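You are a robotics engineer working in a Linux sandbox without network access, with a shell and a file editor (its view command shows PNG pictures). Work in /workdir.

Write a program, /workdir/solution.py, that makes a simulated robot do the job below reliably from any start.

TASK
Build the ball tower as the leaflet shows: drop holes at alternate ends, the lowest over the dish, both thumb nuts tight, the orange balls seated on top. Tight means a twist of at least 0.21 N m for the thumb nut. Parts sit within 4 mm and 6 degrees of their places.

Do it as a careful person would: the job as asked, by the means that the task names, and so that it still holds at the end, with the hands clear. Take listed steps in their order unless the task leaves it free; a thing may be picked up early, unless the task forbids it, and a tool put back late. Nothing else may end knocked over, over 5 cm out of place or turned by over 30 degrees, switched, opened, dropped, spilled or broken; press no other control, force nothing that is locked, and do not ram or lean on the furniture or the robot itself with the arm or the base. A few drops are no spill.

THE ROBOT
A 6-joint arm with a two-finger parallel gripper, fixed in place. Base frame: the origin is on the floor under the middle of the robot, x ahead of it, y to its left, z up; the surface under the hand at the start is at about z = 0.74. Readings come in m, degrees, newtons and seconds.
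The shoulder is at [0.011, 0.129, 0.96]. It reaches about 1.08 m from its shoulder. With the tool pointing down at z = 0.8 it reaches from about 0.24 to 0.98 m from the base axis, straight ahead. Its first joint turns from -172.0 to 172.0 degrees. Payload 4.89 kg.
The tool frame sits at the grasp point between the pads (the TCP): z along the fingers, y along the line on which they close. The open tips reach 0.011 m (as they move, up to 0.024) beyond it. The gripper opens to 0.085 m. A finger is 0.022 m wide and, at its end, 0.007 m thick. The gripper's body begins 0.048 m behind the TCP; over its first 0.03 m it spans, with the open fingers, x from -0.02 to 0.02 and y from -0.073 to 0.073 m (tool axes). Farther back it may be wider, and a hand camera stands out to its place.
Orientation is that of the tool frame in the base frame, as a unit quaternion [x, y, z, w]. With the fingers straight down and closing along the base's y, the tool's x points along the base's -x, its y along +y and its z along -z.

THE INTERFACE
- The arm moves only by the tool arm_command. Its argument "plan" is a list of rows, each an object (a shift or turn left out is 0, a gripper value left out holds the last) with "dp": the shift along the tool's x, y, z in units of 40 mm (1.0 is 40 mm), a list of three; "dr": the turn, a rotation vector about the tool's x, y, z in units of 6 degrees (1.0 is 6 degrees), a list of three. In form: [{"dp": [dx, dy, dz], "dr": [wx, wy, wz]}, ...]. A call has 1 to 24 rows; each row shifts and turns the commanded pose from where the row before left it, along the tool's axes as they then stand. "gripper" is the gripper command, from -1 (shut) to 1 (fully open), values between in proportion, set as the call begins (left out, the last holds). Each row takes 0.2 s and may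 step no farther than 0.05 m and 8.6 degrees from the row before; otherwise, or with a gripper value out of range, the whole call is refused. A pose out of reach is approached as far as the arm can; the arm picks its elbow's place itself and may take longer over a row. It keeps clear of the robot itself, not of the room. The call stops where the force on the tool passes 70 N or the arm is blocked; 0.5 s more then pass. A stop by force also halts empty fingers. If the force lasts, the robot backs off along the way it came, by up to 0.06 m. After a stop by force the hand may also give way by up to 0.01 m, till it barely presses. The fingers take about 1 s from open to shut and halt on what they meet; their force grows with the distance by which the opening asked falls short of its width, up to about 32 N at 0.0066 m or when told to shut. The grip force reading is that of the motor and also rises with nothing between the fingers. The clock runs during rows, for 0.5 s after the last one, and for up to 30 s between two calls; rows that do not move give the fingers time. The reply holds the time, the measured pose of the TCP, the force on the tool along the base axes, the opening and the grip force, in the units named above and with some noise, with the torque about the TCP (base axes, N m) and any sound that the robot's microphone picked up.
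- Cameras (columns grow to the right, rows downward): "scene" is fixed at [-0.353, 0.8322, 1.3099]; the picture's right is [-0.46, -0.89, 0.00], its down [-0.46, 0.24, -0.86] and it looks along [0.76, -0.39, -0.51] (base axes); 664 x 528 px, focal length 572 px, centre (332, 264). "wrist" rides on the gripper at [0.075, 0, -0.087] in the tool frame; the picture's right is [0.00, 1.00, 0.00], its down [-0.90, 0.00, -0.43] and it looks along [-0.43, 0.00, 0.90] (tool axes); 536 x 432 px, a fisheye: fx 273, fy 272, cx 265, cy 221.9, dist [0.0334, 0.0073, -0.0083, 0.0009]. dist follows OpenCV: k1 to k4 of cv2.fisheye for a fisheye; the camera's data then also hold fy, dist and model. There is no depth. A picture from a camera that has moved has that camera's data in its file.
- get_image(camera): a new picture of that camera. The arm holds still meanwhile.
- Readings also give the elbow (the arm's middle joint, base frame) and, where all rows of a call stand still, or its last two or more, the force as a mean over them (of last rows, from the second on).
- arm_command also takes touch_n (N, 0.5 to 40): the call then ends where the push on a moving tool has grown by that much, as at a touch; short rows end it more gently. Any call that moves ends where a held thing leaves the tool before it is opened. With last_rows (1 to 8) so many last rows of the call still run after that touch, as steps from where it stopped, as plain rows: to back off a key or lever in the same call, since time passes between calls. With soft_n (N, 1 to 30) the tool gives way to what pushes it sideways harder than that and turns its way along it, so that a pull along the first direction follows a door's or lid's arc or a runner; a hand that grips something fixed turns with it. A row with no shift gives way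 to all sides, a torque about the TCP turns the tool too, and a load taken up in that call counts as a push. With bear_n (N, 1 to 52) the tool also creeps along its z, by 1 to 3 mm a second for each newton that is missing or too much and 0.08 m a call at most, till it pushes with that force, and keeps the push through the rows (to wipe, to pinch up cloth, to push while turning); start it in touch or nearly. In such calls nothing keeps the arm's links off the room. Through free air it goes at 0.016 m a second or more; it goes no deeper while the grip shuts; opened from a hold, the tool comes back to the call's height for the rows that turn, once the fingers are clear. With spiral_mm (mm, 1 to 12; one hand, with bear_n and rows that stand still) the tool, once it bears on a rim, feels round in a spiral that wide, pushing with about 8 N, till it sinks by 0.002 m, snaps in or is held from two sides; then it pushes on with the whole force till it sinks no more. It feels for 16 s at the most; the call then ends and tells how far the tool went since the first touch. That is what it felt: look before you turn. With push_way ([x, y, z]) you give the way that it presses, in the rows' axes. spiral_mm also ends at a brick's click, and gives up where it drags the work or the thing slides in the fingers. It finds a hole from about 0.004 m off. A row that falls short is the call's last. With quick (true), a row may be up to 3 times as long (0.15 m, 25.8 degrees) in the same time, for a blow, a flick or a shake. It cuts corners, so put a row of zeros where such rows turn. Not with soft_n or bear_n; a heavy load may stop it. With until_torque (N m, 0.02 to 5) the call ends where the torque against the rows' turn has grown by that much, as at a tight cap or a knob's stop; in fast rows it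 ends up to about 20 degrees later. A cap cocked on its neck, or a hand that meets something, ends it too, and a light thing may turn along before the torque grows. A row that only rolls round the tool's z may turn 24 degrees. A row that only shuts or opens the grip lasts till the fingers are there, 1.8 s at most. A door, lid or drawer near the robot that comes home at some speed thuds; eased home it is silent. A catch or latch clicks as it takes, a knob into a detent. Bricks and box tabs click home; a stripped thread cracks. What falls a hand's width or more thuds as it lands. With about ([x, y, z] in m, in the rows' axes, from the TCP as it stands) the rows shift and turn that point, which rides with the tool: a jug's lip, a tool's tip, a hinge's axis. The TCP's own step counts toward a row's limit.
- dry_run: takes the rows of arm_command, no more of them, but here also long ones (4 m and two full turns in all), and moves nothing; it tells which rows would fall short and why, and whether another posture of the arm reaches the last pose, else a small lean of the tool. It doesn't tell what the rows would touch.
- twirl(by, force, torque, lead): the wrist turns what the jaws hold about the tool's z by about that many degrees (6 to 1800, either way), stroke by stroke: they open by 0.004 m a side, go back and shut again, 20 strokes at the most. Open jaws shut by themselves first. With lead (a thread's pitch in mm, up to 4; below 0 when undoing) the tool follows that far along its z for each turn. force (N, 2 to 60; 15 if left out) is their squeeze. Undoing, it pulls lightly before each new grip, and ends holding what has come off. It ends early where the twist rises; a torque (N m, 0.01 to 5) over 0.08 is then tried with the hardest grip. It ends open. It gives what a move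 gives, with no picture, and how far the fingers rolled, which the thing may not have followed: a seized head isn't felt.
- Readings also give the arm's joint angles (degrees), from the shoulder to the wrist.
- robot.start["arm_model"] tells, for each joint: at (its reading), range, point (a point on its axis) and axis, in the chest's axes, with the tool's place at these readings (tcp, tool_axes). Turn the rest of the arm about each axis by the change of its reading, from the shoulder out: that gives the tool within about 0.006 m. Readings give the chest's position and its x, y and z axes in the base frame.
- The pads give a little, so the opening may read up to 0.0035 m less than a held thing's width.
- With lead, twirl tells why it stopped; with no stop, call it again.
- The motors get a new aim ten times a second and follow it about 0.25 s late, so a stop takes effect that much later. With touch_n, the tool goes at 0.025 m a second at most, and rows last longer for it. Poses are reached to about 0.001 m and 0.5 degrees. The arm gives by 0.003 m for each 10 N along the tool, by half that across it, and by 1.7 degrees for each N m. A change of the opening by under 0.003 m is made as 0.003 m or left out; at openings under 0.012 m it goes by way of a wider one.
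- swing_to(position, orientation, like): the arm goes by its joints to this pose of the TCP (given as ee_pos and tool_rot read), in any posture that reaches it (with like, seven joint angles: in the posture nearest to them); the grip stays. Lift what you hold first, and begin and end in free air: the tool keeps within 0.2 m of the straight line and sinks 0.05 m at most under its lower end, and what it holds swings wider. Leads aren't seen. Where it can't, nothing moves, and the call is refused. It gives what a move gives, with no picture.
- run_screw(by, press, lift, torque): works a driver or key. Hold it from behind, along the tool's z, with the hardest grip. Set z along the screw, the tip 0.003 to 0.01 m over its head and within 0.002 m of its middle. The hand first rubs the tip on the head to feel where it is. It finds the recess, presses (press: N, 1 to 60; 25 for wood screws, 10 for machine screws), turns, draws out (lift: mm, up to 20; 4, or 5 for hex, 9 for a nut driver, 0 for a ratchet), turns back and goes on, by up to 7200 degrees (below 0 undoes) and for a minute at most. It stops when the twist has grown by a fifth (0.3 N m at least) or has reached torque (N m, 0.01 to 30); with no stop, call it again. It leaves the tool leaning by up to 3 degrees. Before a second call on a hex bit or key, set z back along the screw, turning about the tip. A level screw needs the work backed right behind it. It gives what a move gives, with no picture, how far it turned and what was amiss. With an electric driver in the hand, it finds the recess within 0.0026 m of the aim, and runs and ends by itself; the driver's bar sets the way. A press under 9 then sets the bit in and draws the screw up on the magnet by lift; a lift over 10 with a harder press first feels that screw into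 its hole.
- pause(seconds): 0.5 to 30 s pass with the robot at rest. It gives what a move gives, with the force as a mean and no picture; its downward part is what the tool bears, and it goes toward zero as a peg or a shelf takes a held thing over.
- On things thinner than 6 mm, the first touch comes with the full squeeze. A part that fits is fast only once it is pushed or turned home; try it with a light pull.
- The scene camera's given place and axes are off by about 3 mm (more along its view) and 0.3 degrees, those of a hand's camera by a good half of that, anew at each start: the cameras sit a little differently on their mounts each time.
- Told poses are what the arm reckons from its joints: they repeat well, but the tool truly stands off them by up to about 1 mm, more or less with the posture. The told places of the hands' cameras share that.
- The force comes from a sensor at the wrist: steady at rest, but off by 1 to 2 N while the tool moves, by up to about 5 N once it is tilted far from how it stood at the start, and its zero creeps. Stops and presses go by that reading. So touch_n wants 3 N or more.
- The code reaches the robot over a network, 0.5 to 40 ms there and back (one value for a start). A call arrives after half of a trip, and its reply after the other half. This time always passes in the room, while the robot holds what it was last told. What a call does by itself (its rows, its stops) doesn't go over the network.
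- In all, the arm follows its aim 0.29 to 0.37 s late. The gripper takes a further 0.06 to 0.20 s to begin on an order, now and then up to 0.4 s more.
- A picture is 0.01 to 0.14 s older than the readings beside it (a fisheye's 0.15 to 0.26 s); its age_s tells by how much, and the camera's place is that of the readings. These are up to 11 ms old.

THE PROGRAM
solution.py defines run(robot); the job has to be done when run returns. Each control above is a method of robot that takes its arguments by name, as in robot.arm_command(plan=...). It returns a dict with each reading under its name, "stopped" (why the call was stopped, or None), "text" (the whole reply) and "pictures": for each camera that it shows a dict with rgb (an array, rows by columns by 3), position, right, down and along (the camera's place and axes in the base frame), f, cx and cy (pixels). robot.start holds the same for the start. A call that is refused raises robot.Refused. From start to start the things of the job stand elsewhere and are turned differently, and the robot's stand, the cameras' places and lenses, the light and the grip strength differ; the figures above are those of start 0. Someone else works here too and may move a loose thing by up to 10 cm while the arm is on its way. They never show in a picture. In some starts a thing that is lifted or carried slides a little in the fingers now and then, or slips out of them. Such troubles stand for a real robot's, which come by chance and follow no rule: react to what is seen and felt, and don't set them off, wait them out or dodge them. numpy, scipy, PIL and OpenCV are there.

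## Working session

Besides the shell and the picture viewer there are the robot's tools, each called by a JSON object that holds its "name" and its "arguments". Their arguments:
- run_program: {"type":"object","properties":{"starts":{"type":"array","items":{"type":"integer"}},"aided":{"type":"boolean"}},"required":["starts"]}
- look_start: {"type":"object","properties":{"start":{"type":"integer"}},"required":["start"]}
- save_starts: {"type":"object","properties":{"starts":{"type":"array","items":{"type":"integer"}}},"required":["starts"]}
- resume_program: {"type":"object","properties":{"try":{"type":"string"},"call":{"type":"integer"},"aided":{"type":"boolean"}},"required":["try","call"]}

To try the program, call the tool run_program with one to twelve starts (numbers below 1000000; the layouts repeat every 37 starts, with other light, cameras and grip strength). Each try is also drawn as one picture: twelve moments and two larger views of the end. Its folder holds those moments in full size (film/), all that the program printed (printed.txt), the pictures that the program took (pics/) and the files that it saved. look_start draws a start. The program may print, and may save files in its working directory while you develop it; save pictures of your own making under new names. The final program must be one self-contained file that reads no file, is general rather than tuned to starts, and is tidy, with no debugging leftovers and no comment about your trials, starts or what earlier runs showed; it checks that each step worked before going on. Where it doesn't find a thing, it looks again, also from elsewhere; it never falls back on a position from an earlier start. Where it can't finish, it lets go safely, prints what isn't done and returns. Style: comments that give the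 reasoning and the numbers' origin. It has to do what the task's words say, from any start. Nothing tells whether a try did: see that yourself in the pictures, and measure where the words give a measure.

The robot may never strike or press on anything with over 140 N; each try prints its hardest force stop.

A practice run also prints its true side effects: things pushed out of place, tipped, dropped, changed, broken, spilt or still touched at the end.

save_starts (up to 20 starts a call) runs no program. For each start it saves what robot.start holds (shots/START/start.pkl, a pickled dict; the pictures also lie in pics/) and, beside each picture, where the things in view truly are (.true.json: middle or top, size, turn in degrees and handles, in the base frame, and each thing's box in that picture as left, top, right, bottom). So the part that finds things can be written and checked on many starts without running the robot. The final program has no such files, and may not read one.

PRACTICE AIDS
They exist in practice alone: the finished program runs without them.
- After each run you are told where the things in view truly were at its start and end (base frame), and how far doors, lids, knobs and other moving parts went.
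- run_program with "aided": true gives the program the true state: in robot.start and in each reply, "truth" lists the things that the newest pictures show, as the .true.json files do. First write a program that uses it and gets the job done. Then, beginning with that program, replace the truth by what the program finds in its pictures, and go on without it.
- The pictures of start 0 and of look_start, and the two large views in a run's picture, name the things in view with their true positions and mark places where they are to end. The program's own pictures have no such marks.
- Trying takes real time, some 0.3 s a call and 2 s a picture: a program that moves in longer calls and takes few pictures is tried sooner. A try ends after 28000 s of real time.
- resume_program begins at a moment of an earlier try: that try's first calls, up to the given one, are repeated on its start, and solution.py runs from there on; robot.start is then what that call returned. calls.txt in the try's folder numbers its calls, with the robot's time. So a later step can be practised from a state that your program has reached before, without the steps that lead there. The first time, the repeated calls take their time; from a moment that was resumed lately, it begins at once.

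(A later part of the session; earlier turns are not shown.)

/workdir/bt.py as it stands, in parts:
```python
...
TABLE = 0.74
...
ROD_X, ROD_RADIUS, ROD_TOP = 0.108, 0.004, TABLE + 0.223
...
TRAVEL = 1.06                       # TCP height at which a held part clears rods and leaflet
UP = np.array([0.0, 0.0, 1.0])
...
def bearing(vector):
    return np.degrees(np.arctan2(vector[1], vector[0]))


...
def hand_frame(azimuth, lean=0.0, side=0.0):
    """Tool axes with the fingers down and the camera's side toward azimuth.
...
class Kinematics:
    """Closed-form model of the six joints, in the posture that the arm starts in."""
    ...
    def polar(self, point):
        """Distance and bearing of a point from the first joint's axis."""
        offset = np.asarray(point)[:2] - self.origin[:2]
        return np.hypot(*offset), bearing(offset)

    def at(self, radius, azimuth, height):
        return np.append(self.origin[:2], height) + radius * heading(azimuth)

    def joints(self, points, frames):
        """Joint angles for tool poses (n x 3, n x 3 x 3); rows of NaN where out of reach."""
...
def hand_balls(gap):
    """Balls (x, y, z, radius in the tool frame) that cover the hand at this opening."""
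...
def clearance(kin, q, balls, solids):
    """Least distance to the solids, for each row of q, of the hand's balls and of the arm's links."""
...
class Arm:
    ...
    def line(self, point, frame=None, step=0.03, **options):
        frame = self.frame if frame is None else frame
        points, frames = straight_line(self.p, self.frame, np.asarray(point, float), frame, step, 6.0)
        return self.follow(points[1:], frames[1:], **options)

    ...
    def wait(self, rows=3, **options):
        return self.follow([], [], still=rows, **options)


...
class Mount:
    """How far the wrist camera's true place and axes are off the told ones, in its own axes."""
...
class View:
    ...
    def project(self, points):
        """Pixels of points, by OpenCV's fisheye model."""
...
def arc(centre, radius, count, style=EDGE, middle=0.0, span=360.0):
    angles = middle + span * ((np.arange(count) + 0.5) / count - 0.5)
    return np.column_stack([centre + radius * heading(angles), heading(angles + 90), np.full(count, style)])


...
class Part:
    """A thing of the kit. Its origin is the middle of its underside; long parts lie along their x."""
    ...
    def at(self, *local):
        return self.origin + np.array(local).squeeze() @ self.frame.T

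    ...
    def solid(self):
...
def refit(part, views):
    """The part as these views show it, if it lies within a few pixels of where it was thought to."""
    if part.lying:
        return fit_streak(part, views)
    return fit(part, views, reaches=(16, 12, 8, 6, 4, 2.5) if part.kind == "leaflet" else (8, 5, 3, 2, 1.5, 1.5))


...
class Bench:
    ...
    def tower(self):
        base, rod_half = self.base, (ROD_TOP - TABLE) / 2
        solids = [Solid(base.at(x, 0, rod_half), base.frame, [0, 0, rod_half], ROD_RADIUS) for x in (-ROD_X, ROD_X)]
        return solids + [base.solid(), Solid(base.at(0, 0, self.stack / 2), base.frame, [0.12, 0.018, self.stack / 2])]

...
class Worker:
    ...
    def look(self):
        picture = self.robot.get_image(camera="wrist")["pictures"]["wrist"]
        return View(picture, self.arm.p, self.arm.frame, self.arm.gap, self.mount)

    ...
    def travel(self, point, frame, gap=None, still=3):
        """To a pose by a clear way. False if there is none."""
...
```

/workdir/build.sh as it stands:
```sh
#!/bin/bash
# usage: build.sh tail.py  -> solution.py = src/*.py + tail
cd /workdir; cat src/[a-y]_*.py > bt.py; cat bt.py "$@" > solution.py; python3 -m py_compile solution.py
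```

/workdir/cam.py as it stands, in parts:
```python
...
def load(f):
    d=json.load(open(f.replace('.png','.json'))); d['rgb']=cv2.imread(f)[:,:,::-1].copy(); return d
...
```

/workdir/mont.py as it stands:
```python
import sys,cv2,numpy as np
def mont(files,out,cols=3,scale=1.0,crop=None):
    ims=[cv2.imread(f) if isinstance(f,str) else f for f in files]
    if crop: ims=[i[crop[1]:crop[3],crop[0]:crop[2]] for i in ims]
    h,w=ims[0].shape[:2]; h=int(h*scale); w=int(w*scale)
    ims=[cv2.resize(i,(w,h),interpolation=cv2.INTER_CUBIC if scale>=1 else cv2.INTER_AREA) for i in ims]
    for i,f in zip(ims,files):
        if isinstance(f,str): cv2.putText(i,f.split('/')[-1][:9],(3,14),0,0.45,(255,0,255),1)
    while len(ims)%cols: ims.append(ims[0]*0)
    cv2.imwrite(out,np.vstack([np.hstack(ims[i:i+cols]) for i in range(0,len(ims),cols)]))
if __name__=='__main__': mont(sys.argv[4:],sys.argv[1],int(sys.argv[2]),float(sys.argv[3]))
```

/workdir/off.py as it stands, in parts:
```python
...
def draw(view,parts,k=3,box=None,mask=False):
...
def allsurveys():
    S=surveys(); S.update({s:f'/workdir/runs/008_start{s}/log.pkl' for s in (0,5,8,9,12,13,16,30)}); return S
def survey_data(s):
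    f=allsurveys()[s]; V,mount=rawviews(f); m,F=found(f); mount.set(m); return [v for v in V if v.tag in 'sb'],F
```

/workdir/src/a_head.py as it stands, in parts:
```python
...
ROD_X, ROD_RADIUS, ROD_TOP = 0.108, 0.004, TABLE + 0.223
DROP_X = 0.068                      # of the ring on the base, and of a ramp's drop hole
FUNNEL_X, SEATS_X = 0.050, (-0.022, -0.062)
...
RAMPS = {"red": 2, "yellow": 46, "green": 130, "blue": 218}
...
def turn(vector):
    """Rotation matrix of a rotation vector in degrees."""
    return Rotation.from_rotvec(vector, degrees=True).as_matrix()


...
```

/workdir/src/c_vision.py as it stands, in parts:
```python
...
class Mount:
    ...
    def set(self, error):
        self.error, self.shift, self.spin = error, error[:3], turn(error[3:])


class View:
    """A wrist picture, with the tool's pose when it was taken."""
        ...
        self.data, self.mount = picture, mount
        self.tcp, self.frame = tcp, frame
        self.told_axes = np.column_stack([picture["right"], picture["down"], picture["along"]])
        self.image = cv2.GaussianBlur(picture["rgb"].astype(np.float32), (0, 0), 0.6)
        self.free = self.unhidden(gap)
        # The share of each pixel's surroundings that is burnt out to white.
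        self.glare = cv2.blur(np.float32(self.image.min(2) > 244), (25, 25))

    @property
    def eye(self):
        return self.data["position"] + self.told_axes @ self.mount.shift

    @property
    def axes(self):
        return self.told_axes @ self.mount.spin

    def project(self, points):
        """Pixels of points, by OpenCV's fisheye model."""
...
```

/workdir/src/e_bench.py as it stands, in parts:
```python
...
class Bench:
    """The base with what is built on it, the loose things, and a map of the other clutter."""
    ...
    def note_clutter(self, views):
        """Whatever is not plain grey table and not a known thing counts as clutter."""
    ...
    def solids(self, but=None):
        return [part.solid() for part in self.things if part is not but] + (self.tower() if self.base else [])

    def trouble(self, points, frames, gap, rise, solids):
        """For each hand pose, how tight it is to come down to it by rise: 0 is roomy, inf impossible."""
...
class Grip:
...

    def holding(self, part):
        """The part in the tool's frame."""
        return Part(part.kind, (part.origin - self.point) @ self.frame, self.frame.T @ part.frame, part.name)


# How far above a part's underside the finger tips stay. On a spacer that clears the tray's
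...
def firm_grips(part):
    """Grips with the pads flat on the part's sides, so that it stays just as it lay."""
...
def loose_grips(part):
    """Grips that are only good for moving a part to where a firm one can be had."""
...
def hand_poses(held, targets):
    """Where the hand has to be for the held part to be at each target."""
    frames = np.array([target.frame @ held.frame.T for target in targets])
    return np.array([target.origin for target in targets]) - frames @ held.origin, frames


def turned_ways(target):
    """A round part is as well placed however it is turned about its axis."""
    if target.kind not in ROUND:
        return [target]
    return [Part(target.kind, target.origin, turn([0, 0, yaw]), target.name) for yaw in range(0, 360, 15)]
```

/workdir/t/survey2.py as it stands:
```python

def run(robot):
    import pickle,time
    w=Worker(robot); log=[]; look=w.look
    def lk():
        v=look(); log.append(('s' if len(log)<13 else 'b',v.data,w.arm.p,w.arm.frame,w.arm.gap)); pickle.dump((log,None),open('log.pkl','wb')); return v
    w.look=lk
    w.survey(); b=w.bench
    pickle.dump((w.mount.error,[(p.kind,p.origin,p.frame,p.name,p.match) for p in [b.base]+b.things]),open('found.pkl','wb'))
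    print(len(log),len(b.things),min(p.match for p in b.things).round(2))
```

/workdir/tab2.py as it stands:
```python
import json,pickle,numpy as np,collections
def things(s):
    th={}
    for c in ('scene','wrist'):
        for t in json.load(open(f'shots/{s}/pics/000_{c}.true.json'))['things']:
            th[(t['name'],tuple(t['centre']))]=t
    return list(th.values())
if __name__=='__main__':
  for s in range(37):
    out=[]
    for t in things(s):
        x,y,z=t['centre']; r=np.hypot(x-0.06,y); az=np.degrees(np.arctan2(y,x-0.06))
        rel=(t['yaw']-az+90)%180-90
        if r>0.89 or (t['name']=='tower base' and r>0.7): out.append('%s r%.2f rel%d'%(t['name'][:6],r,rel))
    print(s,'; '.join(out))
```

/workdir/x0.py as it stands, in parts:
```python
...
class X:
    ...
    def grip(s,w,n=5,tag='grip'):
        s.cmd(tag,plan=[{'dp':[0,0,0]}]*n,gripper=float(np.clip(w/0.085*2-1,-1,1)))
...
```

```bash
cd /workdir && cat >> src/e_bench.py <<'E'


def choose_grip(bench, part, grips, place_cost):
    """The least troublesome grip, counting what place_cost makes of it; None if none will do."""
    costs = np.array([grip.cost for grip in grips])
    for opening in {grip.opening for grip in grips}:
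        some = [i for i, grip in enumerate(grips) if grip.opening == opening]
        costs[some] += bench.trouble(np.array([grips[i].point for i in some]), np.array([grips[i].frame for i in some]),
                                     opening, HOVER, bench.solids(but=part))
    best, least = None, np.inf
    for i in np.argsort(costs)[:120]:
        if costs[i] < least:
            total = costs[i] + place_cost(grips[i].holding(part), grips[i].opening)
            if total < least:
                best, least = grips[i], total
    return best
E
sed -i 's|^TRAVEL = 1.06 .*|&\nHOVER = 0.06                        # height from which the hand looks at a part before it takes it|' src/a_head.py
cat > /tmp/g1.py <<'E'
import sys,time; sys.path.insert(0,'/workdir')
from off import *
from multiprocessing import Pool
def mkbench(s):
    V,F=survey_data(s); kin=Kinematics(pickle.load(open(f'/workdir/shots/{s%37}/start.pkl','rb')))
    b=Bench(kin); b.base=[p for p in F if p.kind=='base'][0]; b.things=[p for p in F if p.kind!='base']; b.note_clutter(V); return b
def describe(b,part,g):
    if g is None: return 'NONE'
    h=g.holding(part); z=g.frame[:,2]
    return 'l%d s%d%s'%(round(np.degrees(np.arcsin(-g.frame[2,0]))),round(np.degrees(np.arcsin(g.frame[2,1]))),'W' if g.width<.01 else '')
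def one(s):
    b=mkbench(s); base=b.base; out=['%d base r%.2f'%(s,b.kin.polar(base.origin)[0])]; t0=time.time()
    def tgt(x,z,yaw=0,kind='spacer'): return Part(kind,base.at(x,0,z),base.frame@turn([0,0,yaw]))
    todo=[('dish',tgt(DROP_X,.022,0,'dish'),.06,.022)]
    for i,n in enumerate(RAMPS):
        todo+=[('spacer',tgt(x,.18),.07,.022+.039*i) for x in (-ROD_X,ROD_X)]+[(n,tgt(0,.046+.039*i,180*(i%2),'ramp'),.21-.039*i,.046+.039*i)]
    todo+=[('bar',tgt(0,.178,0,'bar'),.07,.178)]+[('nut',tgt(x,.206,0,'nut'),.04,.206) for x in (-ROD_X,ROD_X)]+[('funnel',tgt(FUNNEL_X,.197,0,'funnel'),.05,.206)]+[('ball',tgt(x,.204,0,'ball'),.05,.206) for x in SEATS_X]
    for name,t,rise,stack in todo:
        b.stack=stack
        def pc(held,opening):
            P,Fr=hand_poses(held,turned_ways(t)); return b.trouble(P,Fr,opening,rise,b.solids()).min()
        c=sorted([p for p in b.things if p.name==name],key=lambda p:(p.lying,b.kin.polar(p.origin)[0]))
        if not c: out.append(name+' missing'); continue
        part=c[0]; g=choose_grip(b,part,firm_grips(part),pc)
        if g is None:
            g=choose_grip(b,part,loose_grips(part),lambda h,o:0); out.append('%s%s r%.2f LOOSE %s'%(name,'L'*int(part.lying),b.kin.polar(part.origin)[0],describe(b,part,g)))
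        elif abs(g.frame[2,0])>.01 and name!='dish' or name=='dish' and abs(g.frame[2,0])>.25: out.append('%s %s'%(name,describe(b,part,g)))
        b.things.remove(part)
    return '; '.join(out)+' %.0fs'%(time.time()-t0)
if __name__=='__main__':
    cv2.setNumThreads(1)
    for r in Pool(2).map(one,[int(a) for a in sys.argv[1:]] or list(allsurveys())): print(r)
E
./build.sh t/survey2.py; OMP_NUM_THREADS=1 python3 /tmp/g1.py
```

```text
38 base r0.74; red l-6 s0; spacer l12 s0; yellow l12 s0; spacer l-12 s0; bar r1.03 LOOSE l0 s-20; nut r0.81 LOOSE l-16 s0 4s
39 base r0.48; spacer l-12 s0; red l-6 s0; spacer l-6 s0; yellow l-6 s0; nut r0.68 LOOSE l-16 s0; ball l-12 s0; ball l-12 s0 3s
40 base r0.67; red l-6 s0; yellow l-6 s0; spacer l-6 s0; spacer l-12 s0; blue l-12 s0; bar l-6 s0; nut r0.74 LOOSE l-24 s0; nut r0.77 LOOSE l-8 s0; funnel l-12 s0 3s
41 base r0.73; dish l18 s0; red l-6 s0; spacer l6 s0; yellow l-6 s0; spacer l6 s0; spacer l6 s0; bar r1.04 LOOSE l30 s-24; nut r0.87 LOOSE l-8 s0; nut r0.93 LOOSE l8 s0; funnel l-12 s0; ball l6 s0 3s
43 base r0.64; red r0.95 LOOSE l0 s8; spacer l6 s0; yellow l-6 s0; spacer l-12 s0; nut r0.76 LOOSE l-8 s0; nut r0.80 LOOSE l-8 s0; funnel l-6 s0 4s
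44 base r0.51; red l-6 s0; yellow l-6 s0; spacer l-6 s0; spacer l-6 s0; spacerL r0.60 LOOSE l-52 s0; bar l-6 s0; ball l12 s0; ball l-12 s0 3s
47 base r0.63; red l-6 s0; yellow l-6 s0; spacer l-6 s0; spacer l-6 s0; spacer missing; blue l-18 s0; bar r0.96 LOOSE l0 s12 3s
48 base r0.60; spacer l-12 s0; red l-6 s0; spacer l-6 s0; spacer l-12 s0; yellow r1.03 LOOSE l0 s24W; spacerL r0.75 LOOSE l32 s0; bar l18 s0; nut r0.80 LOOSE l-16 s0; ball l-6 s0 3s
52 base r0.62; spacer l-6 s0; spacer l-6 s0; yellow l-12 s0; bar r0.99 LOOSE l-15 s19; funnel l-6 s0 3s
57 base r0.62; dish l24 s0; red l-6 s0; spacer l6 s0; bar l32 s0; nut r0.83 LOOSE l-16 s0; nut r0.85 LOOSE l-8 s0; funnel l-6 s0 4s
58 base r0.68; red l-6 s0; yellow l-6 s0; spacer l-18 s0; spacer l-6 s0; blue l-6 s0; bar r1.06 LOOSE l30 s21; nut r0.82 LOOSE l-8 s0; nut r0.84 LOOSE l-8 s0 3s
59 base r0.65; red l-6 s0; yellow r0.99 LOOSE l15 s12W; spacer l12 s0; spacer l-12 s0; spacer l6 s0; nut r0.78 LOOSE l-8 s0; nut r0.87 LOOSE l-8 s0 4s
60 base r0.74; red l-6 s0; yellow r0.95 LOOSE l0 s8; spacer l-12 s0; spacer l-6 s0; bar r1.02 LOOSE l-45 s22; nut r0.83 LOOSE l-16 s0; nut r0.88 LOOSE l-8 s0; funnel l6 s0 4s
61 base r0.54; dish l18 s0; red r0.94 LOOSE l15 s-4; spacer l-6 s0; yellow l-6 s0; spacer l-6 s0; spacer l6 s0; funnel l-12 s0 3s
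0 base r0.63; yellow l-6 s0; spacer l-12 s0; spacer l-12 s0; spacer l-12 s0; spacerL r0.67 LOOSE l-45 s0; bar l6 s0; nut r0.74 LOOSE l-16 s0 3s
5 base r0.55; spacer l6 s0; red l-6 s0; yellow r1.01 LOOSE l0 s20W; spacer l6 s0; spacer l-12 s0; spacerL r0.57 LOOSE l38 s0; bar l-24 s0; ball l-12 s0 3s
8 base r0.71; spacer l-6 s0; yellow l-18 s0; spacer l-6 s0; spacer l12 s0; spacerL r0.79 LOOSE l-52 s0; bar r1.06 LOOSE l30 s-24; nut r0.87 LOOSE l-16 s0; funnel l-6 s0 4s
9 base r0.64; red r1.04 LOOSE l0 s28W; spacer l12 s0; yellow l-6 s0; spacer l-12 s0; spacerL r0.59 LOOSE l38 s0; bar r0.95 LOOSE l0 s12 4s
12 base r0.80; spacer l12 s0; red l-6 s0; spacer l12 s0; spacer l12 s0; spacer l12 s0; bar r1.00 LOOSE l0 s20; nut r0.70 LOOSE l0 s0 6s
13 base r0.56; red l-6 s0; spacer l-6 s0; yellow l-6 s0; spacer l-12 s0; nut r0.65 LOOSE l-24 s0 3s
16 base r0.79; spacer l12 s0; red l-6 s0; spacer l12 s0; spacer l-12 s0; yellow l-18 s0; spacer l12 s0; spacer l12 s0; spacerL r0.86 LOOSE l38 s0; blue r1.06 LOOSE l0 s-36W; bar r0.99 LOOSE l0 s20; nut r0.75 LOOSE l8 s0 4s
30 base r0.54; red l-6 s0; spacer l12 s0; yellow r1.02 LOOSE l0 s24W; spacer l-12 s0; spacer l-6 s0; bar l12 s0; nut r0.66 LOOSE l-8 s0; funnel l-6 s0; ball l12 s0 4s
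```

```bash
cd /workdir && cat > /tmp/g2.py <<'E'
import sys; sys.path.insert(0,'/tmp')
from g1 import *
for s in (39,40,43,13,57):
    b=mkbench(s); b.stack=.206
    keep=[p for p in b.things if p.kind in('leaflet','board','nut','funnel','ball')]; b.things=keep
    for part in [p for p in keep if p.kind=='nut']:
        G=firm_grips(part)[::2]; P=np.array([g.point for g in G]); Fr=np.array([g.frame for g in G]); q=b.kin.joints(P,Fr); ok=~np.isnan(q[:,0])
        r=[]
        for nm,sol in [(p.kind,[p.solid()]) for p in keep if p is not part]+[('tower',b.tower())]:
            if not ok.any(): break
            h,a=clearance(b.kin,q[ok],hand_balls(.044),sol)
            if min(h.max(),a.max())<.02: r.append('%s hand %.3f arm %.3f'%(nm,h.max(),a.max()))
        print(s,'r%.2f'%b.kin.polar(part.origin)[0],(part.origin-b.base.origin)@b.base.frame,ok.sum(),r)
E
python3 /tmp/g2.py
```

```text
39 r0.68 [-0.2  -0.08  0.  ] 23 ['tower hand 0.053 arm -0.011']
39 r0.79 [-0.3  -0.12  0.  ] 23 ['tower hand 0.053 arm 0.020']
40 r0.77 [ 0.17 -0.12  0.  ] 23 ['tower hand 0.053 arm -0.011']
40 r0.74 [ 0.05 -0.09  0.  ] 23 ['tower hand 0.026 arm 0.002']
43 r0.80 [-0.05  0.17  0.  ] 23 ['tower hand 0.053 arm -0.003']
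43 r0.76 [-0.15  0.13  0.  ] 23 ['tower hand 0.053 arm 0.001']
13 r0.74 [-0.15  0.17  0.  ] 23 ['tower hand 0.053 arm 0.018']
13 r0.65 [0.03 0.09 0.  ] 23 ['tower hand 0.028 arm -0.001']
57 r0.83 [0.26 0.01 0.  ] 23 ['tower hand 0.053 arm -0.013']
57 r0.85 [ 0.22 -0.09  0.  ] 23 ['tower hand 0.053 arm -0.000']
```

```bash
cd /workdir && python3 - <<'E'
p='src/c_vision.py'; s=open(p).read()
s=s.replace('''    @property
    def yaw(self):''','''    def carried(self, point, frame):
        """Where a part that is given in the tool's frame is, with the tool at this pose."""
        return Part(self.kind, point + frame @ self.origin, frame @ self.frame, self.name)

    def in_tool(self, point, frame):
        return self.carried(-point @ frame, frame.T)

    @property
    def yaw(self):''')
open(p,'w').write(s)
p='src/e_bench.py'; s=open(p).read()
s=s.replace('''
    def holding(self, part):
        """The part in the tool's frame."""
        return Part(part.kind, (part.origin - self.point) @ self.frame, self.frame.T @ part.frame, part.name)
''','''        self.held = part.in_tool(self.point, frame)
''').replace("grips[i].holding(part)","grips[i].held")
open(p,'w').write(s)
E
cat > t/dev.py <<'E'

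import pickle,glob,time
np.set_printoptions(precision=2,suppress=True,linewidth=200)
def loaded(robot,cls=Worker):
    """dev only: a worker with the saved survey of this start"""
    import os
    s=int(os.getcwd().split('start')[1].split('_')[0]); f=sorted(glob.glob('/workdir/runs/0[01][812]_start%d/log.pkl'%s))[-1]
    w=cls(robot); m,L=pickle.load(open(f.replace('log.pkl','found.pkl'),'rb')); w.mount.set(m)
    F=[Part(k,o,fr,n) for k,o,fr,n,_ in L]; w.bench.base=[p for p in F if p.kind=='base'][0]; w.bench.things=[p for p in F if p.kind!='base']
    V=[View(pic,p,Fr,gap,w.mount) for tag,pic,p,Fr,gap in pickle.load(open(f,'rb'))[0] if tag in 'sb']; w.bench.note_clutter(V)
    w.arm.line([*w.arm.p[:2], TRAVEL]); return logged(w)
def logged(w):
    w.log=[]; look=w.look
    def lk(*a,**k):
        v=look(*a,**k); w.log.append((v.data,v.tcp,v.frame,w.arm.gap,w.held and (w.held.kind,w.held.origin,w.held.frame),(w.bench.base.origin,w.bench.base.frame) if w.bench.base else None,w.mount.error))
        pickle.dump(w.log[-1],open('view%03d.pkl'%(len(w.log)-1),'wb')); return v
    w.look=lk; return w
def say(w,*a):
    r=w.arm.reply; print('%.0f'%r['time_s'],*a,'p',np.round(w.arm.p,4).tolist(),'F',w.arm.force,'gap',w.arm.gap,(w.arm.stopped or '')[:30],*[l for l in r['text'].split('\n') if l.startswith(('heard','the '))])
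E
cat > t/e1.py <<'E'

def run(robot):
    w=loaded(robot); arm,b=w.arm,w.bench; base=b.base
    part=min([p for p in b.things if p.kind=='spacer' and not p.lying],key=lambda p:w.kin.polar(p.origin)[0])
    g=choose_grip(b,part,firm_grips(part),lambda h,o:0)
    w.travel(g.point+HOVER*UP,g.frame,gap=g.opening); seen=refit(part,[w.look()]); print((seen.origin-part.origin)*1000,seen.match)
    P,F=hand_poses(g.held,[seen]); arm.line(P[0],F[0],step=.01,touch_n=5); say(w,'down')
    arm.wait(4,gap=0); say(w,'grip'); w.held=seen.in_tool(arm.p,arm.frame); b.things.remove(part)
    arm.line(arm.p+.05*UP,still=3); w.look()
    x=ROD_X*np.sign(-base.frame[:,0]@base.origin); top=base.at(x,0,ROD_TOP-TABLE); az=w.kin.polar(top)[1]+180
    def pose(d): 
        F=hand_frame(az); return top+F@[d[0],d[1],0]/1000+d[2]/1000*UP-F@w.held.origin,F
    w.travel(*pose([0,0,30])); w.look()
    for d in ([0,0,15],[-30,0,10],[0,0,4]):
        arm.line(*pose(d),still=3); w.look()
    for d in [(i,0) for i in (-4,-3,-2,-1,0,1,2,3,4)]+[(0,i) for i in (-4,-3,-2,-1,1,2,3,4)]:
        arm.line(*pose([*d,4]),still=2); at=(arm.p+arm.frame@w.held.origin-top)@hand_frame(az)*1000
        arm.line(arm.p-.034*UP,step=.002,touch_n=3); e=(arm.p+arm.frame@w.held.origin-top)@hand_frame(az)*1000
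        print(d,at,e,arm.force@hand_frame(az),bool(arm.stopped))
        arm.line([*arm.p[:2],pose([0,0,4])[0][2]],step=.01)
    w.look()
E
./build.sh t/dev.py t/e1.py
```

```text
(no output)
```

{"name": "run_program", "arguments": {"starts": [39], "aided": true}}

```text
start 39: the program ran to its end; ended at 88 s after 70 calls; force stops 0; side effects: tower spacer1 is still touched; picture: runs/013_start39/film.png
truly, at the start (base frame, m): tower base middle [0.369, 0.372, 0.851], turned -123.0 degrees; catch dish middle [0.307, 0.831, 0.748], turned 79.0 degrees; metal spacer middle [0.224, 0.467, 0.752], turned -144.0 degrees; metal spacer middle [0.521, 0.509, 0.752], turned -179.0 degrees; red tower ramp middle [0.716, 0.264, 0.747], turned -47.0 degrees; metal spacer middle [0.468, 0.645, 0.752], turned -132.0 degrees; metal spacer middle [0.592, 0.44, 0.752], turned 78.0 degrees; yellow tower ramp middle [0.793, 0.445, 0.747], turned 133.0 degrees; metal spacer middle [0.285, 0.616, 0.76], turned 119.0 degrees; metal spacer middle [0.158, 0.699, 0.752], turned -131.0 degrees; green tower ramp middle [0.578, 0.279, 0.747], turned 141.0 degrees; metal spacer middle [0.353, 0.493, 0.752], turned 37.0 degrees; metal spacer middle [0.119, 0.8, 0.752], turned 25.0 degrees; blue tower ramp middle [0.751, 0.368, 0.747], turned 132.0 degrees; top bar middle [0.678, 0.568, 0.754], turned 38.0 degrees; orange ball middle [0.245, 0.523, 0.749], turned -13.0 degrees
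truly, at the end (base frame, m): tower base middle [0.369, 0.372, 0.851], turned -123.0 degrees; catch dish middle [0.307, 0.831, 0.748], turned 79.0 degrees; metal spacer middle [0.303, 0.284, 0.979], turned -154.0 degrees; metal spacer middle [0.521, 0.509, 0.752], turned -179.0 degrees; red tower ramp middle [0.716, 0.264, 0.747], turned -47.0 degrees; metal spacer middle [0.468, 0.645, 0.752], turned -132.0 degrees; metal spacer middle [0.592, 0.44, 0.752], turned 78.0 degrees; yellow tower ramp middle [0.793, 0.445, 0.747], turned 133.0 degrees; metal spacer middle [0.285, 0.616, 0.76], turned 119.0 degrees; metal spacer middle [0.158, 0.699, 0.752], turned -131.0 degrees; green tower ramp middle [0.578, 0.279, 0.747], turned 141.0 degrees; metal spacer middle [0.353, 0.493, 0.752], turned 37.0 degrees; metal spacer middle [0.119, 0.8, 0.752], turned 25.0 degrees; blue tower ramp middle [0.751, 0.368, 0.747], turned 132.0 degrees; top bar middle [0.678, 0.568, 0.754], turned 38.0 degrees; orange ball middle [0.245, 0.523, 0.749], turned -13.0 degrees
[-0.42  0.33  0.  ] 0.6578234222867677
12 down p [0.2245, 0.4723, 0.7783] F [0.1 0.2 0.4] gap 0.0344 
14 grip p [0.2245, 0.4723, 0.7784] F [ 0.47 -0.2   0.31] gap 0.0164 
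(-4, 0) [-3.32 -0.15 -4.31] [-3.37 -0.51 -1.01] [-0.42 -0.03 -0.6 ] True
(-3, 0) [-3.3   0.03 -4.1 ] [-3.24  0.11 -1.  ] [ 0.39  0.59 -0.6 ] True
(-2, 0) [-1.99  0.05 -3.87] [-1.65  0.29 -0.47] [-0.53  0.46 -0.7 ] True
(-1, 0) [-1.17 -0.41 -4.29] [-1.15 -0.27 -0.01] [ 0.16 -0.27 -0.5 ] True
(0, 0) [ 0.03  0.3  -4.07] [ 0.63 -0.23  0.83] [ 0.76 -0.8  -0.9 ] True
(1, 0) [ 1.68  0.32 -3.2 ] [1.48 0.1  0.7 ] [-0.63 -0.11 -0.6 ] True
(2, 0) [ 2.57  0.17 -3.3 ] [2.72 0.04 0.7 ] [-0.51  0.18 -0.4 ] True
(3, 0) [ 2.79  0.12 -3.9 ] [2.79 0.12 0.6 ] [-0.16  0.27 -0.7 ] True
(4, 0) [ 3.77 -0.67 -3.5 ] [ 3.92 -0.81  0.9 ] [-0.31  0.41 -0.2 ] True
(0, -4) [-0.14 -3.77 -3.28] [ 0.1  -3.05  1.82] [ 0.35  0.09 -0.6 ] True
(0, -3) [ 0.08 -3.17 -3.6 ] [-0.44 -2.71  2.5 ] [-0.13 -0.15 -0.6 ] True
(0, -2) [-0.59 -2.14 -3.9 ] [-0.88 -2.02  7.2 ] [-0.08  0.07 -0.4 ] True
(0, -1) [-0.04 -0.33 -3.58] [ 0.09 -0.8   1.43] [-0.6  -0.53 -0.4 ] True
(0, 1) [-0.46  1.68 -4.3 ] [-0.32  1.83  0.  ] [-0.19 -0.37 -1.  ] True
(0, 2) [ 0.07  1.54 -4.3 ] [-0.05  1.25  0.1 ] [ 0.59  0.68 -0.3 ] True
(0, 3) [-0.73  2.8  -4.  ] [-0.38  2.89  0.  ] [ 0.17 -0.41 -0.7 ] True
(0, 4) [-0.06  3.77 -4.18] [ 0.35  4.08 -0.08] [-0.08  0.07 -1.2 ] True
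```

```bash
cd /workdir && cat >> off.py <<'E'
def runview(run,i):
    pic,p,F,gap,held,base,m=pickle.load(open(glob.glob(f'/workdir/runs/{run}*/view%03d.pkl'%i)[0],'rb')); M=Mount(); M.set(m); v=View(pic,p,F,gap,M)
    v.held=held and Part(*held).carried(p,F); v.base=base and Part('base',*base); v.gap=gap; return v
def dots(im,view,P,k,col=(0,255,255)):
    for u in view.project(np.reshape(P,(-1,3))): cv2.circle(im,tuple(np.int32((u+.5)*k*8-4)),8,col,-1,cv2.LINE_AA,3)
def crop(im,view,P,k,w,h):
    c=(view.project(np.array(P))+.5)*k; return cv2.getRectSubPix(im,(w,h),(float(c[0]),float(c[1])))
E
python3 - <<'E'
from off import *
ims=[]
for i in range(0,6):
    v=runview('013',i); im=draw(v,[v.held] if v.held else [],k=4)
    for x in (-ROD_X,ROD_X): dots(im,v,v.base.at(arc([x,0,ROD_TOP-TABLE],.004,12)[:,:3]),4)
    ims.append(crop(im,v,v.tcp+(.02 if i else .08)*v.frame[:,2],4,440,560))
mont(ims,'v/a.png',3,1)
E
```

```text
(no output)
```

View /workdir/v/a.png

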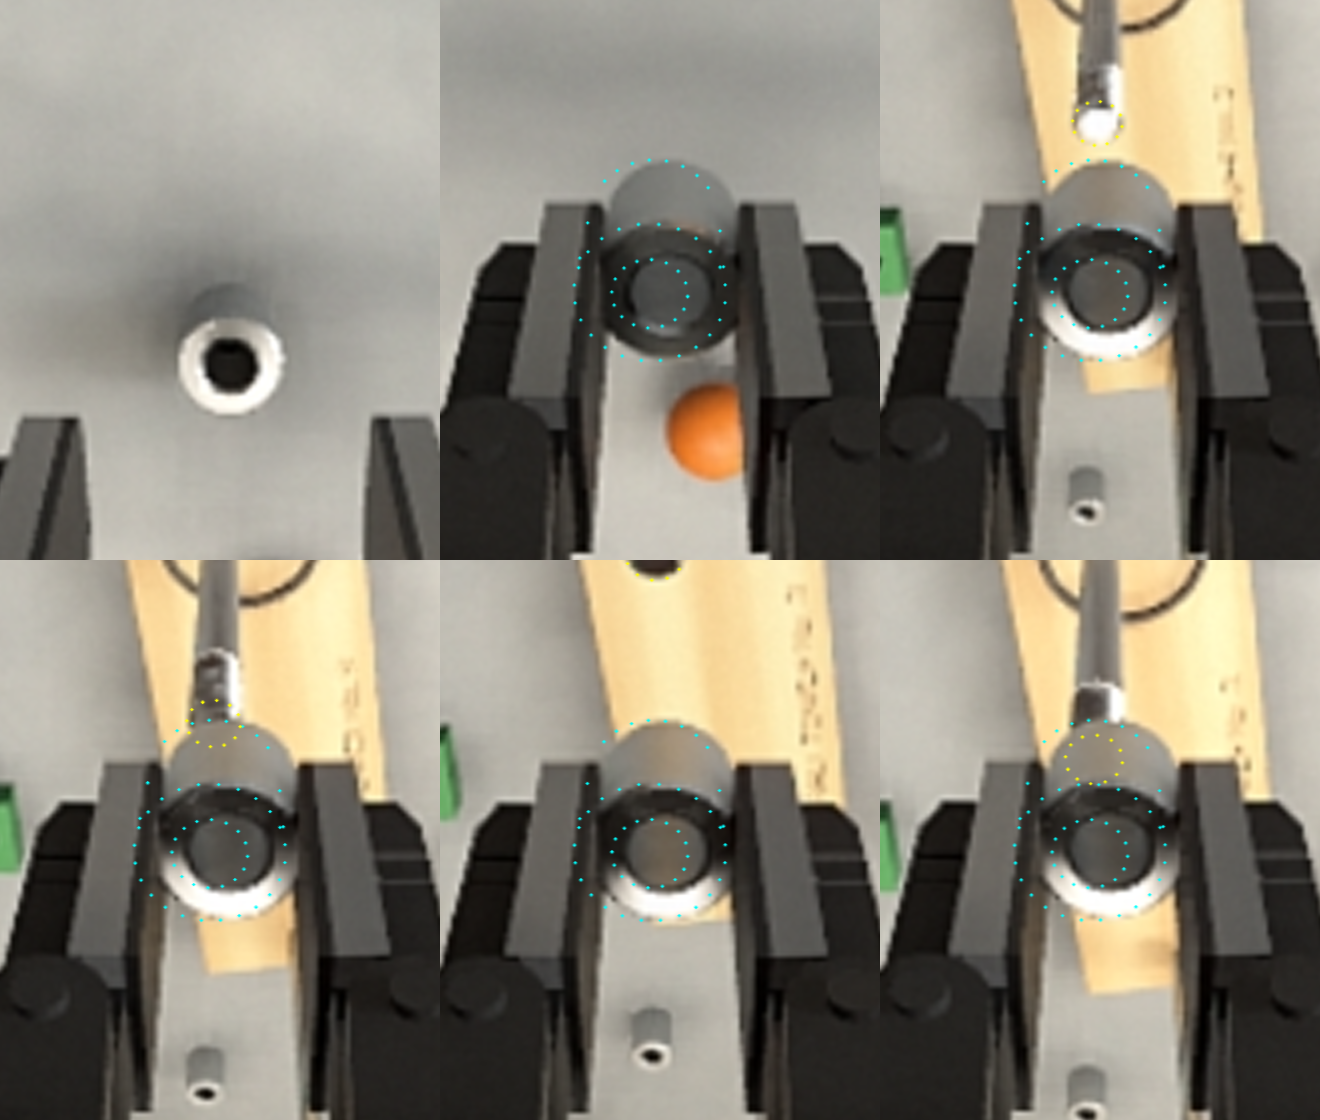

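```bash
cd /workdir
cat > t/e1.py <<'E'

def run(robot):
    w=loaded(robot); arm,b=w.arm,w.bench; base=b.base
    part=min([p for p in b.things if p.kind=='spacer' and not p.lying],key=lambda p:w.kin.polar(p.origin)[0])
    g=choose_grip(b,part,firm_grips(part),lambda h,o:0)
    w.travel(g.point+HOVER*UP,g.frame,gap=g.opening); seen=refit(part,[w.look()])
    P,F=hand_poses(g.held,[seen]); arm.line(P[0],F[0],step=.01,touch_n=5)
    arm.wait(4,gap=0); w.held=seen.in_tool(arm.p,arm.frame); b.things.remove(part); print(w.held.origin*1000); w.held.origin[1]=0
    arm.line(arm.p+.05*UP,still=3)
    x=ROD_X*np.sign(-base.frame[:,0]@base.origin); top=base.at(x,0,ROD_TOP-TABLE); az=w.kin.polar(top)[1]+180; H=hand_frame(az)
    def pose(d): return top+H@[d[0],d[1],0]/1000+d[2]/1000*UP-H@w.held.origin,H
    def where(): return (arm.p+arm.frame@w.held.origin-top)@H*1000
    w.travel(*pose([0,0,30])); w.look()
    for d in [(0,0),(1,0),(-1,0),(0,1),(0,-1),(1.7,0),(-1.7,0),(0,1.7),(0,-1.7),(2.5,0),(0,2.5),(0,0)]:
        arm.line(*pose([*d,4]),still=2); at=where(); f0,t0=arm.force,arm.torque
        arm.line(arm.p-.034*UP,step=.003,touch_n=7); e=where()
        print(d,at[:2],e,(arm.force-f0)@H,(arm.torque-t0)@H*1000,bool(arm.stopped))
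        arm.line([*arm.p[:2],pose([0,0,4])[0][2]],step=.01)
    arm.line(*pose([0,0,30]),still=3); w.look()
    for d in [(2,1),(-1,-2)]:
        arm.line(*pose([*d,2]),still=2); arm.wait(4,bear_n=6,spiral_mm=3); print(d,where(),arm.reply['text'][:0],arm.stopped); say(w)
        arm.line([*arm.p[:2],pose([0,0,4])[0][2]],step=.01)
    arm.line(*pose([0,0,30]),still=3); w.look(); print(arm.reply['text'])
E
./build.sh t/dev.py t/e1.py
```

```text
(no output)
```

{"name": "run_program", "arguments": {"starts": [39], "aided": true}}

```text
start 39: the program ran to its end; ended at 96 s after 57 calls; force stops 0; side effects: tower spacer1 is still touched; picture: runs/014_start39/film.png
truly, at the start (base frame, m): tower base middle [0.369, 0.372, 0.851], turned -123.0 degrees; catch dish middle [0.307, 0.831, 0.748], turned 79.0 degrees; metal spacer middle [0.224, 0.467, 0.752], turned -144.0 degrees; metal spacer middle [0.521, 0.509, 0.752], turned -179.0 degrees; red tower ramp middle [0.716, 0.264, 0.747], turned -47.0 degrees; metal spacer middle [0.468, 0.645, 0.752], turned -132.0 degrees; metal spacer middle [0.592, 0.44, 0.752], turned 78.0 degrees; yellow tower ramp middle [0.793, 0.445, 0.747], turned 133.0 degrees; metal spacer middle [0.285, 0.616, 0.76], turned 119.0 degrees; metal spacer middle [0.158, 0.699, 0.752], turned -131.0 degrees; green tower ramp middle [0.578, 0.279, 0.747], turned 141.0 degrees; metal spacer middle [0.353, 0.493, 0.752], turned 37.0 degrees; metal spacer middle [0.119, 0.8, 0.752], turned 25.0 degrees; blue tower ramp middle [0.751, 0.368, 0.747], turned 132.0 degrees; top bar middle [0.678, 0.568, 0.754], turned 38.0 degrees; orange ball middle [0.245, 0.523, 0.749], turned -13.0 degrees
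truly, at the end (base frame, m): tower base middle [0.367, 0.37, 0.851], turned -124.0 degrees; catch dish middle [0.307, 0.831, 0.748], turned 79.0 degrees; metal spacer middle [0.307, 0.28, 1.006], turned -154.0 degrees; metal spacer middle [0.521, 0.509, 0.752], turned -179.0 degrees; red tower ramp middle [0.716, 0.264, 0.747], turned -47.0 degrees; metal spacer middle [0.468, 0.645, 0.752], turned -132.0 degrees; metal spacer middle [0.592, 0.44, 0.752], turned 78.0 degrees; yellow tower ramp middle [0.793, 0.445, 0.747], turned 133.0 degrees; metal spacer middle [0.285, 0.616, 0.76], turned 119.0 degrees; metal spacer middle [0.158, 0.699, 0.752], turned -131.0 degrees; green tower ramp middle [0.578, 0.279, 0.747], turned 141.0 degrees; metal spacer middle [0.353, 0.493, 0.752], turned 37.0 degrees; metal spacer middle [0.119, 0.8, 0.752], turned 25.0 degrees; blue tower ramp middle [0.751, 0.368, 0.747], turned 132.0 degrees; top bar middle [0.678, 0.568, 0.754], turned 38.0 degrees; orange ball middle [0.245, 0.523, 0.749], turned -13.0 degrees
[-4.12 -0.37 37.86]
(0, 0) [-0.25 -0.35] [-1.29 -0.77  9.26] [-0.13  0.47  0.  ] [  98.48 -100.01    0.  ] True
(1, 0) [0.33 0.47] [-0.31 -0.7   8.36] [-1.89 -0.86 -1.11] [107.2  -14.43   0.  ] True
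(-1, 0) [-0.73 -0.28] [-0.76 -0.78  9.07] [-0.82 -0.21 -0.24] [ 3.91 49.85  0.  ] True
(0, 1) [0.12 0.84] [-0.74  0.    8.97] [-1.62 -1.51 -0.52] [ 99.11 112.59   0.  ] True
(0, -1) [-0.18 -1.03] [-0.83 -1.31  9.26] [-0.76 -0.53 -0.95] [-30.92  40.54   0.  ] True
(1.7, 0) [ 1.79 -0.15] [ 0.09 -0.17  7.84] [-1.29 -1.21 -1.14] [ 76.86 -94.3   10.  ] True
(-1.7, 0) [-1.89 -0.24] [-1.96 -0.17 -0.74] [-0.01 -0.35 -0.85] [-42.34  -2.7  -10.  ] True
(0, 1.7) [-0.   1.3] [0.2  1.38 0.06] [-0.31 -1.3  -0.1 ] [-157.05   18.34  -10.  ] True
(0, -1.7) [ 0.23 -1.11] [ 0.11 -1.44  8.49] [-0.73  0.41 -0.91] [15.33 93.09 10.  ] True
(2.5, 0) [2.69 0.12] [ 0.84 -0.34  7.42] [-1.48 -1.88 -0.68] [ 11.1  -63.06  20.  ] True
(0, 2.5) [-0.31  1.65] [ 0.68  2.17 -0.32] [-0.13  0.65 -0.95] [145.05  58.83   0.  ] True
(0, 0) [ 0.37 -0.15] [ 0.17 -0.98  8.58] [-0.3  -0.47 -0.31] [ 24.63  58.25 -10.  ] True
(2, 1) [ 0.83 -0.89 12.08]  stopped in row 4: it sank and bears again, or is held from two sides; the commanded pose is now the measured one
80 p [0.306, 0.2792, 0.9888] F [ 0.93 -0.07  4.9 ] gap 0.0164 stopped in row 4: it sank and  the tool went since the first touch: [0.001, 0.0005, -0.0086]
(-1, -2) [-0.92 -0.81 62.31]  None
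93 p [0.3078, 0.2803, 0.9386] F [0.04 0.38 2.25] gap 0.0164  the tool went since the first touch: [-0.0006, 0.0007, -0.0622]
time_s: 96.2
ee_pos: [0.3064, 0.2797, 1.0306]
tool_rot: [-0.411, 0.912, 0.0, 0.0]
contact_force: [0.5, -0.2, -0.3]
mean force: [-0.06, -0.17, -0.01]
torque: [0.02, 0.08, 0.0]
finger_gap: 0.0164
grasp_force: 21.8
joint angles: [27.6, -18.3, 0.0, 121.7, 103.4, 90.0, -21.0]
elbow: [-0.0618, -0.056, 1.3629]
joints allow a turn about the tool's z of: [190.0, -150.0]
chest position: [0.0001, 0.0002, 0.9601]
chest axes: [[1.0, 0.0, 0.0], [0.0, 1.0, 0.0], [0.0, 0.0, 1.0]]
```

```bash
cd /workdir && python3 - <<'E'
s=open('t/e1.py').read()
s=s.replace("def pose(d): return top+H@[d[0],d[1],0]/1000+d[2]/1000*UP-H@w.held.origin,H","G=turn([0,0,az-bearing(arm.frame[:,0])])@arm.frame\n    def pose(d): return top+H@[d[0],d[1],0]/1000+d[2]/1000*UP-G@w.held.origin,G")
s=s.replace(",(arm.torque-t0)@H*1000","").replace("; print(arm.reply['text'])","").replace("[(2,1),(-1,-2)]","[]").replace("(2.5,0),(0,2.5),(0,0)","(2.5,0),(0,2.5),(-2.5,0),(0,-2.5),(0,0)")
open('t/e1.py','w').write(s)
E
./build.sh t/dev.py t/e1.py
```

```text
(no output)
```

{"name": "run_program", "arguments": {"starts": [39], "aided": true}}

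```text
start 39: the program ran to its end; ended at 87 s after 57 calls; force stops 0; side effects: tower spacer1 is still touched; picture: runs/015_start39/film.png
truly, at the start (base frame, m): tower base middle [0.369, 0.372, 0.851], turned -123.0 degrees; catch dish middle [0.307, 0.831, 0.748], turned 79.0 degrees; metal spacer middle [0.224, 0.467, 0.752], turned -144.0 degrees; metal spacer middle [0.521, 0.509, 0.752], turned -179.0 degrees; red tower ramp middle [0.716, 0.264, 0.747], turned -47.0 degrees; metal spacer middle [0.468, 0.645, 0.752], turned -132.0 degrees; metal spacer middle [0.592, 0.44, 0.752], turned 78.0 degrees; yellow tower ramp middle [0.793, 0.445, 0.747], turned 133.0 degrees; metal spacer middle [0.285, 0.616, 0.76], turned 119.0 degrees; metal spacer middle [0.158, 0.699, 0.752], turned -131.0 degrees; green tower ramp middle [0.578, 0.279, 0.747], turned 141.0 degrees; metal spacer middle [0.353, 0.493, 0.752], turned 37.0 degrees; metal spacer middle [0.119, 0.8, 0.752], turned 25.0 degrees; blue tower ramp middle [0.751, 0.368, 0.747], turned 132.0 degrees; top bar middle [0.678, 0.568, 0.754], turned 38.0 degrees; orange ball middle [0.245, 0.523, 0.749], turned -13.0 degrees
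truly, at the end (base frame, m): tower base middle [0.369, 0.372, 0.851], turned -123.0 degrees; catch dish middle [0.307, 0.831, 0.748], turned 79.0 degrees; metal spacer middle [0.309, 0.283, 1.006], turned -154.0 degrees; metal spacer middle [0.521, 0.509, 0.752], turned -179.0 degrees; red tower ramp middle [0.716, 0.264, 0.747], turned -47.0 degrees; metal spacer middle [0.468, 0.645, 0.752], turned -132.0 degrees; metal spacer middle [0.592, 0.44, 0.752], turned 78.0 degrees; yellow tower ramp middle [0.793, 0.445, 0.747], turned 133.0 degrees; metal spacer middle [0.285, 0.616, 0.76], turned 119.0 degrees; metal spacer middle [0.158, 0.699, 0.752], turned -131.0 degrees; green tower ramp middle [0.578, 0.279, 0.747], turned 141.0 degrees; metal spacer middle [0.353, 0.493, 0.752], turned 37.0 degrees; metal spacer middle [0.119, 0.8, 0.752], turned 25.0 degrees; blue tower ramp middle [0.751, 0.368, 0.747], turned 132.0 degrees; top bar middle [0.678, 0.568, 0.754], turned 38.0 degrees; orange ball middle [0.245, 0.523, 0.749], turned -13.0 degrees
[-4.28 -0.63 37.33]
(0, 0) [ 0.28 -0.15] [-0.25 -0.54 30.22] [ 0.73 -0.19 -0.06] False
(1, 0) [ 0.68 -0.45] [ 0.28 -0.9  30.29] [ 0.16  0.18 -0.8 ] False
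(-1, 0) [-0.62 -0.1 ] [-0.65 -0.74 30.39] [-0.51 -0.28 -0.03] False
(0, 1) [0.07 1.29] [0.21 1.44 0.29] [-0.42 -0.18 -1.17] True
(0, -1) [ 0.22 -0.97] [ 0.1  -1.41 30.49] [-0.17  0.28 -0.34] False
(1.7, 0) [1.19 0.44] [ 0.28 -0.41  1.5 ] [0.05 0.22 0.21] True
(-1.7, 0) [-1.94 -0.59] [-1.31 -0.62  1.79] [-0.07 -0.23  0.5 ] True
(0, 1.7) [-0.53  1.95] [-0.11  1.97  0.51] [ 0.12  0.67 -0.26] True
(0, -1.7) [-0.11 -2.42] [-0.52 -1.53 30.01] [-0.01 -0.27 -1.07] False
(2.5, 0) [2.2  0.11] [2.26 0.33 0.31] [ 0.14 -0.2  -0.84] True
(0, 2.5) [0.06 2.53] [0.48 2.56 0.3 ] [-0.14 -0.29 -0.4 ] True
(-2.5, 0) [-2.63  0.34] [-2.43  0.57  1.07] [-0.32 -0.09  0.24] True
(0, -2.5) [-0.06 -3.22] [-0.54 -2.4   1.81] [0.14 0.31 0.1 ] True
(0, 0) [-0.46 -0.34] [-0.51 -0.7  31.11] [-0.27 -0.78 -0.36] False
```

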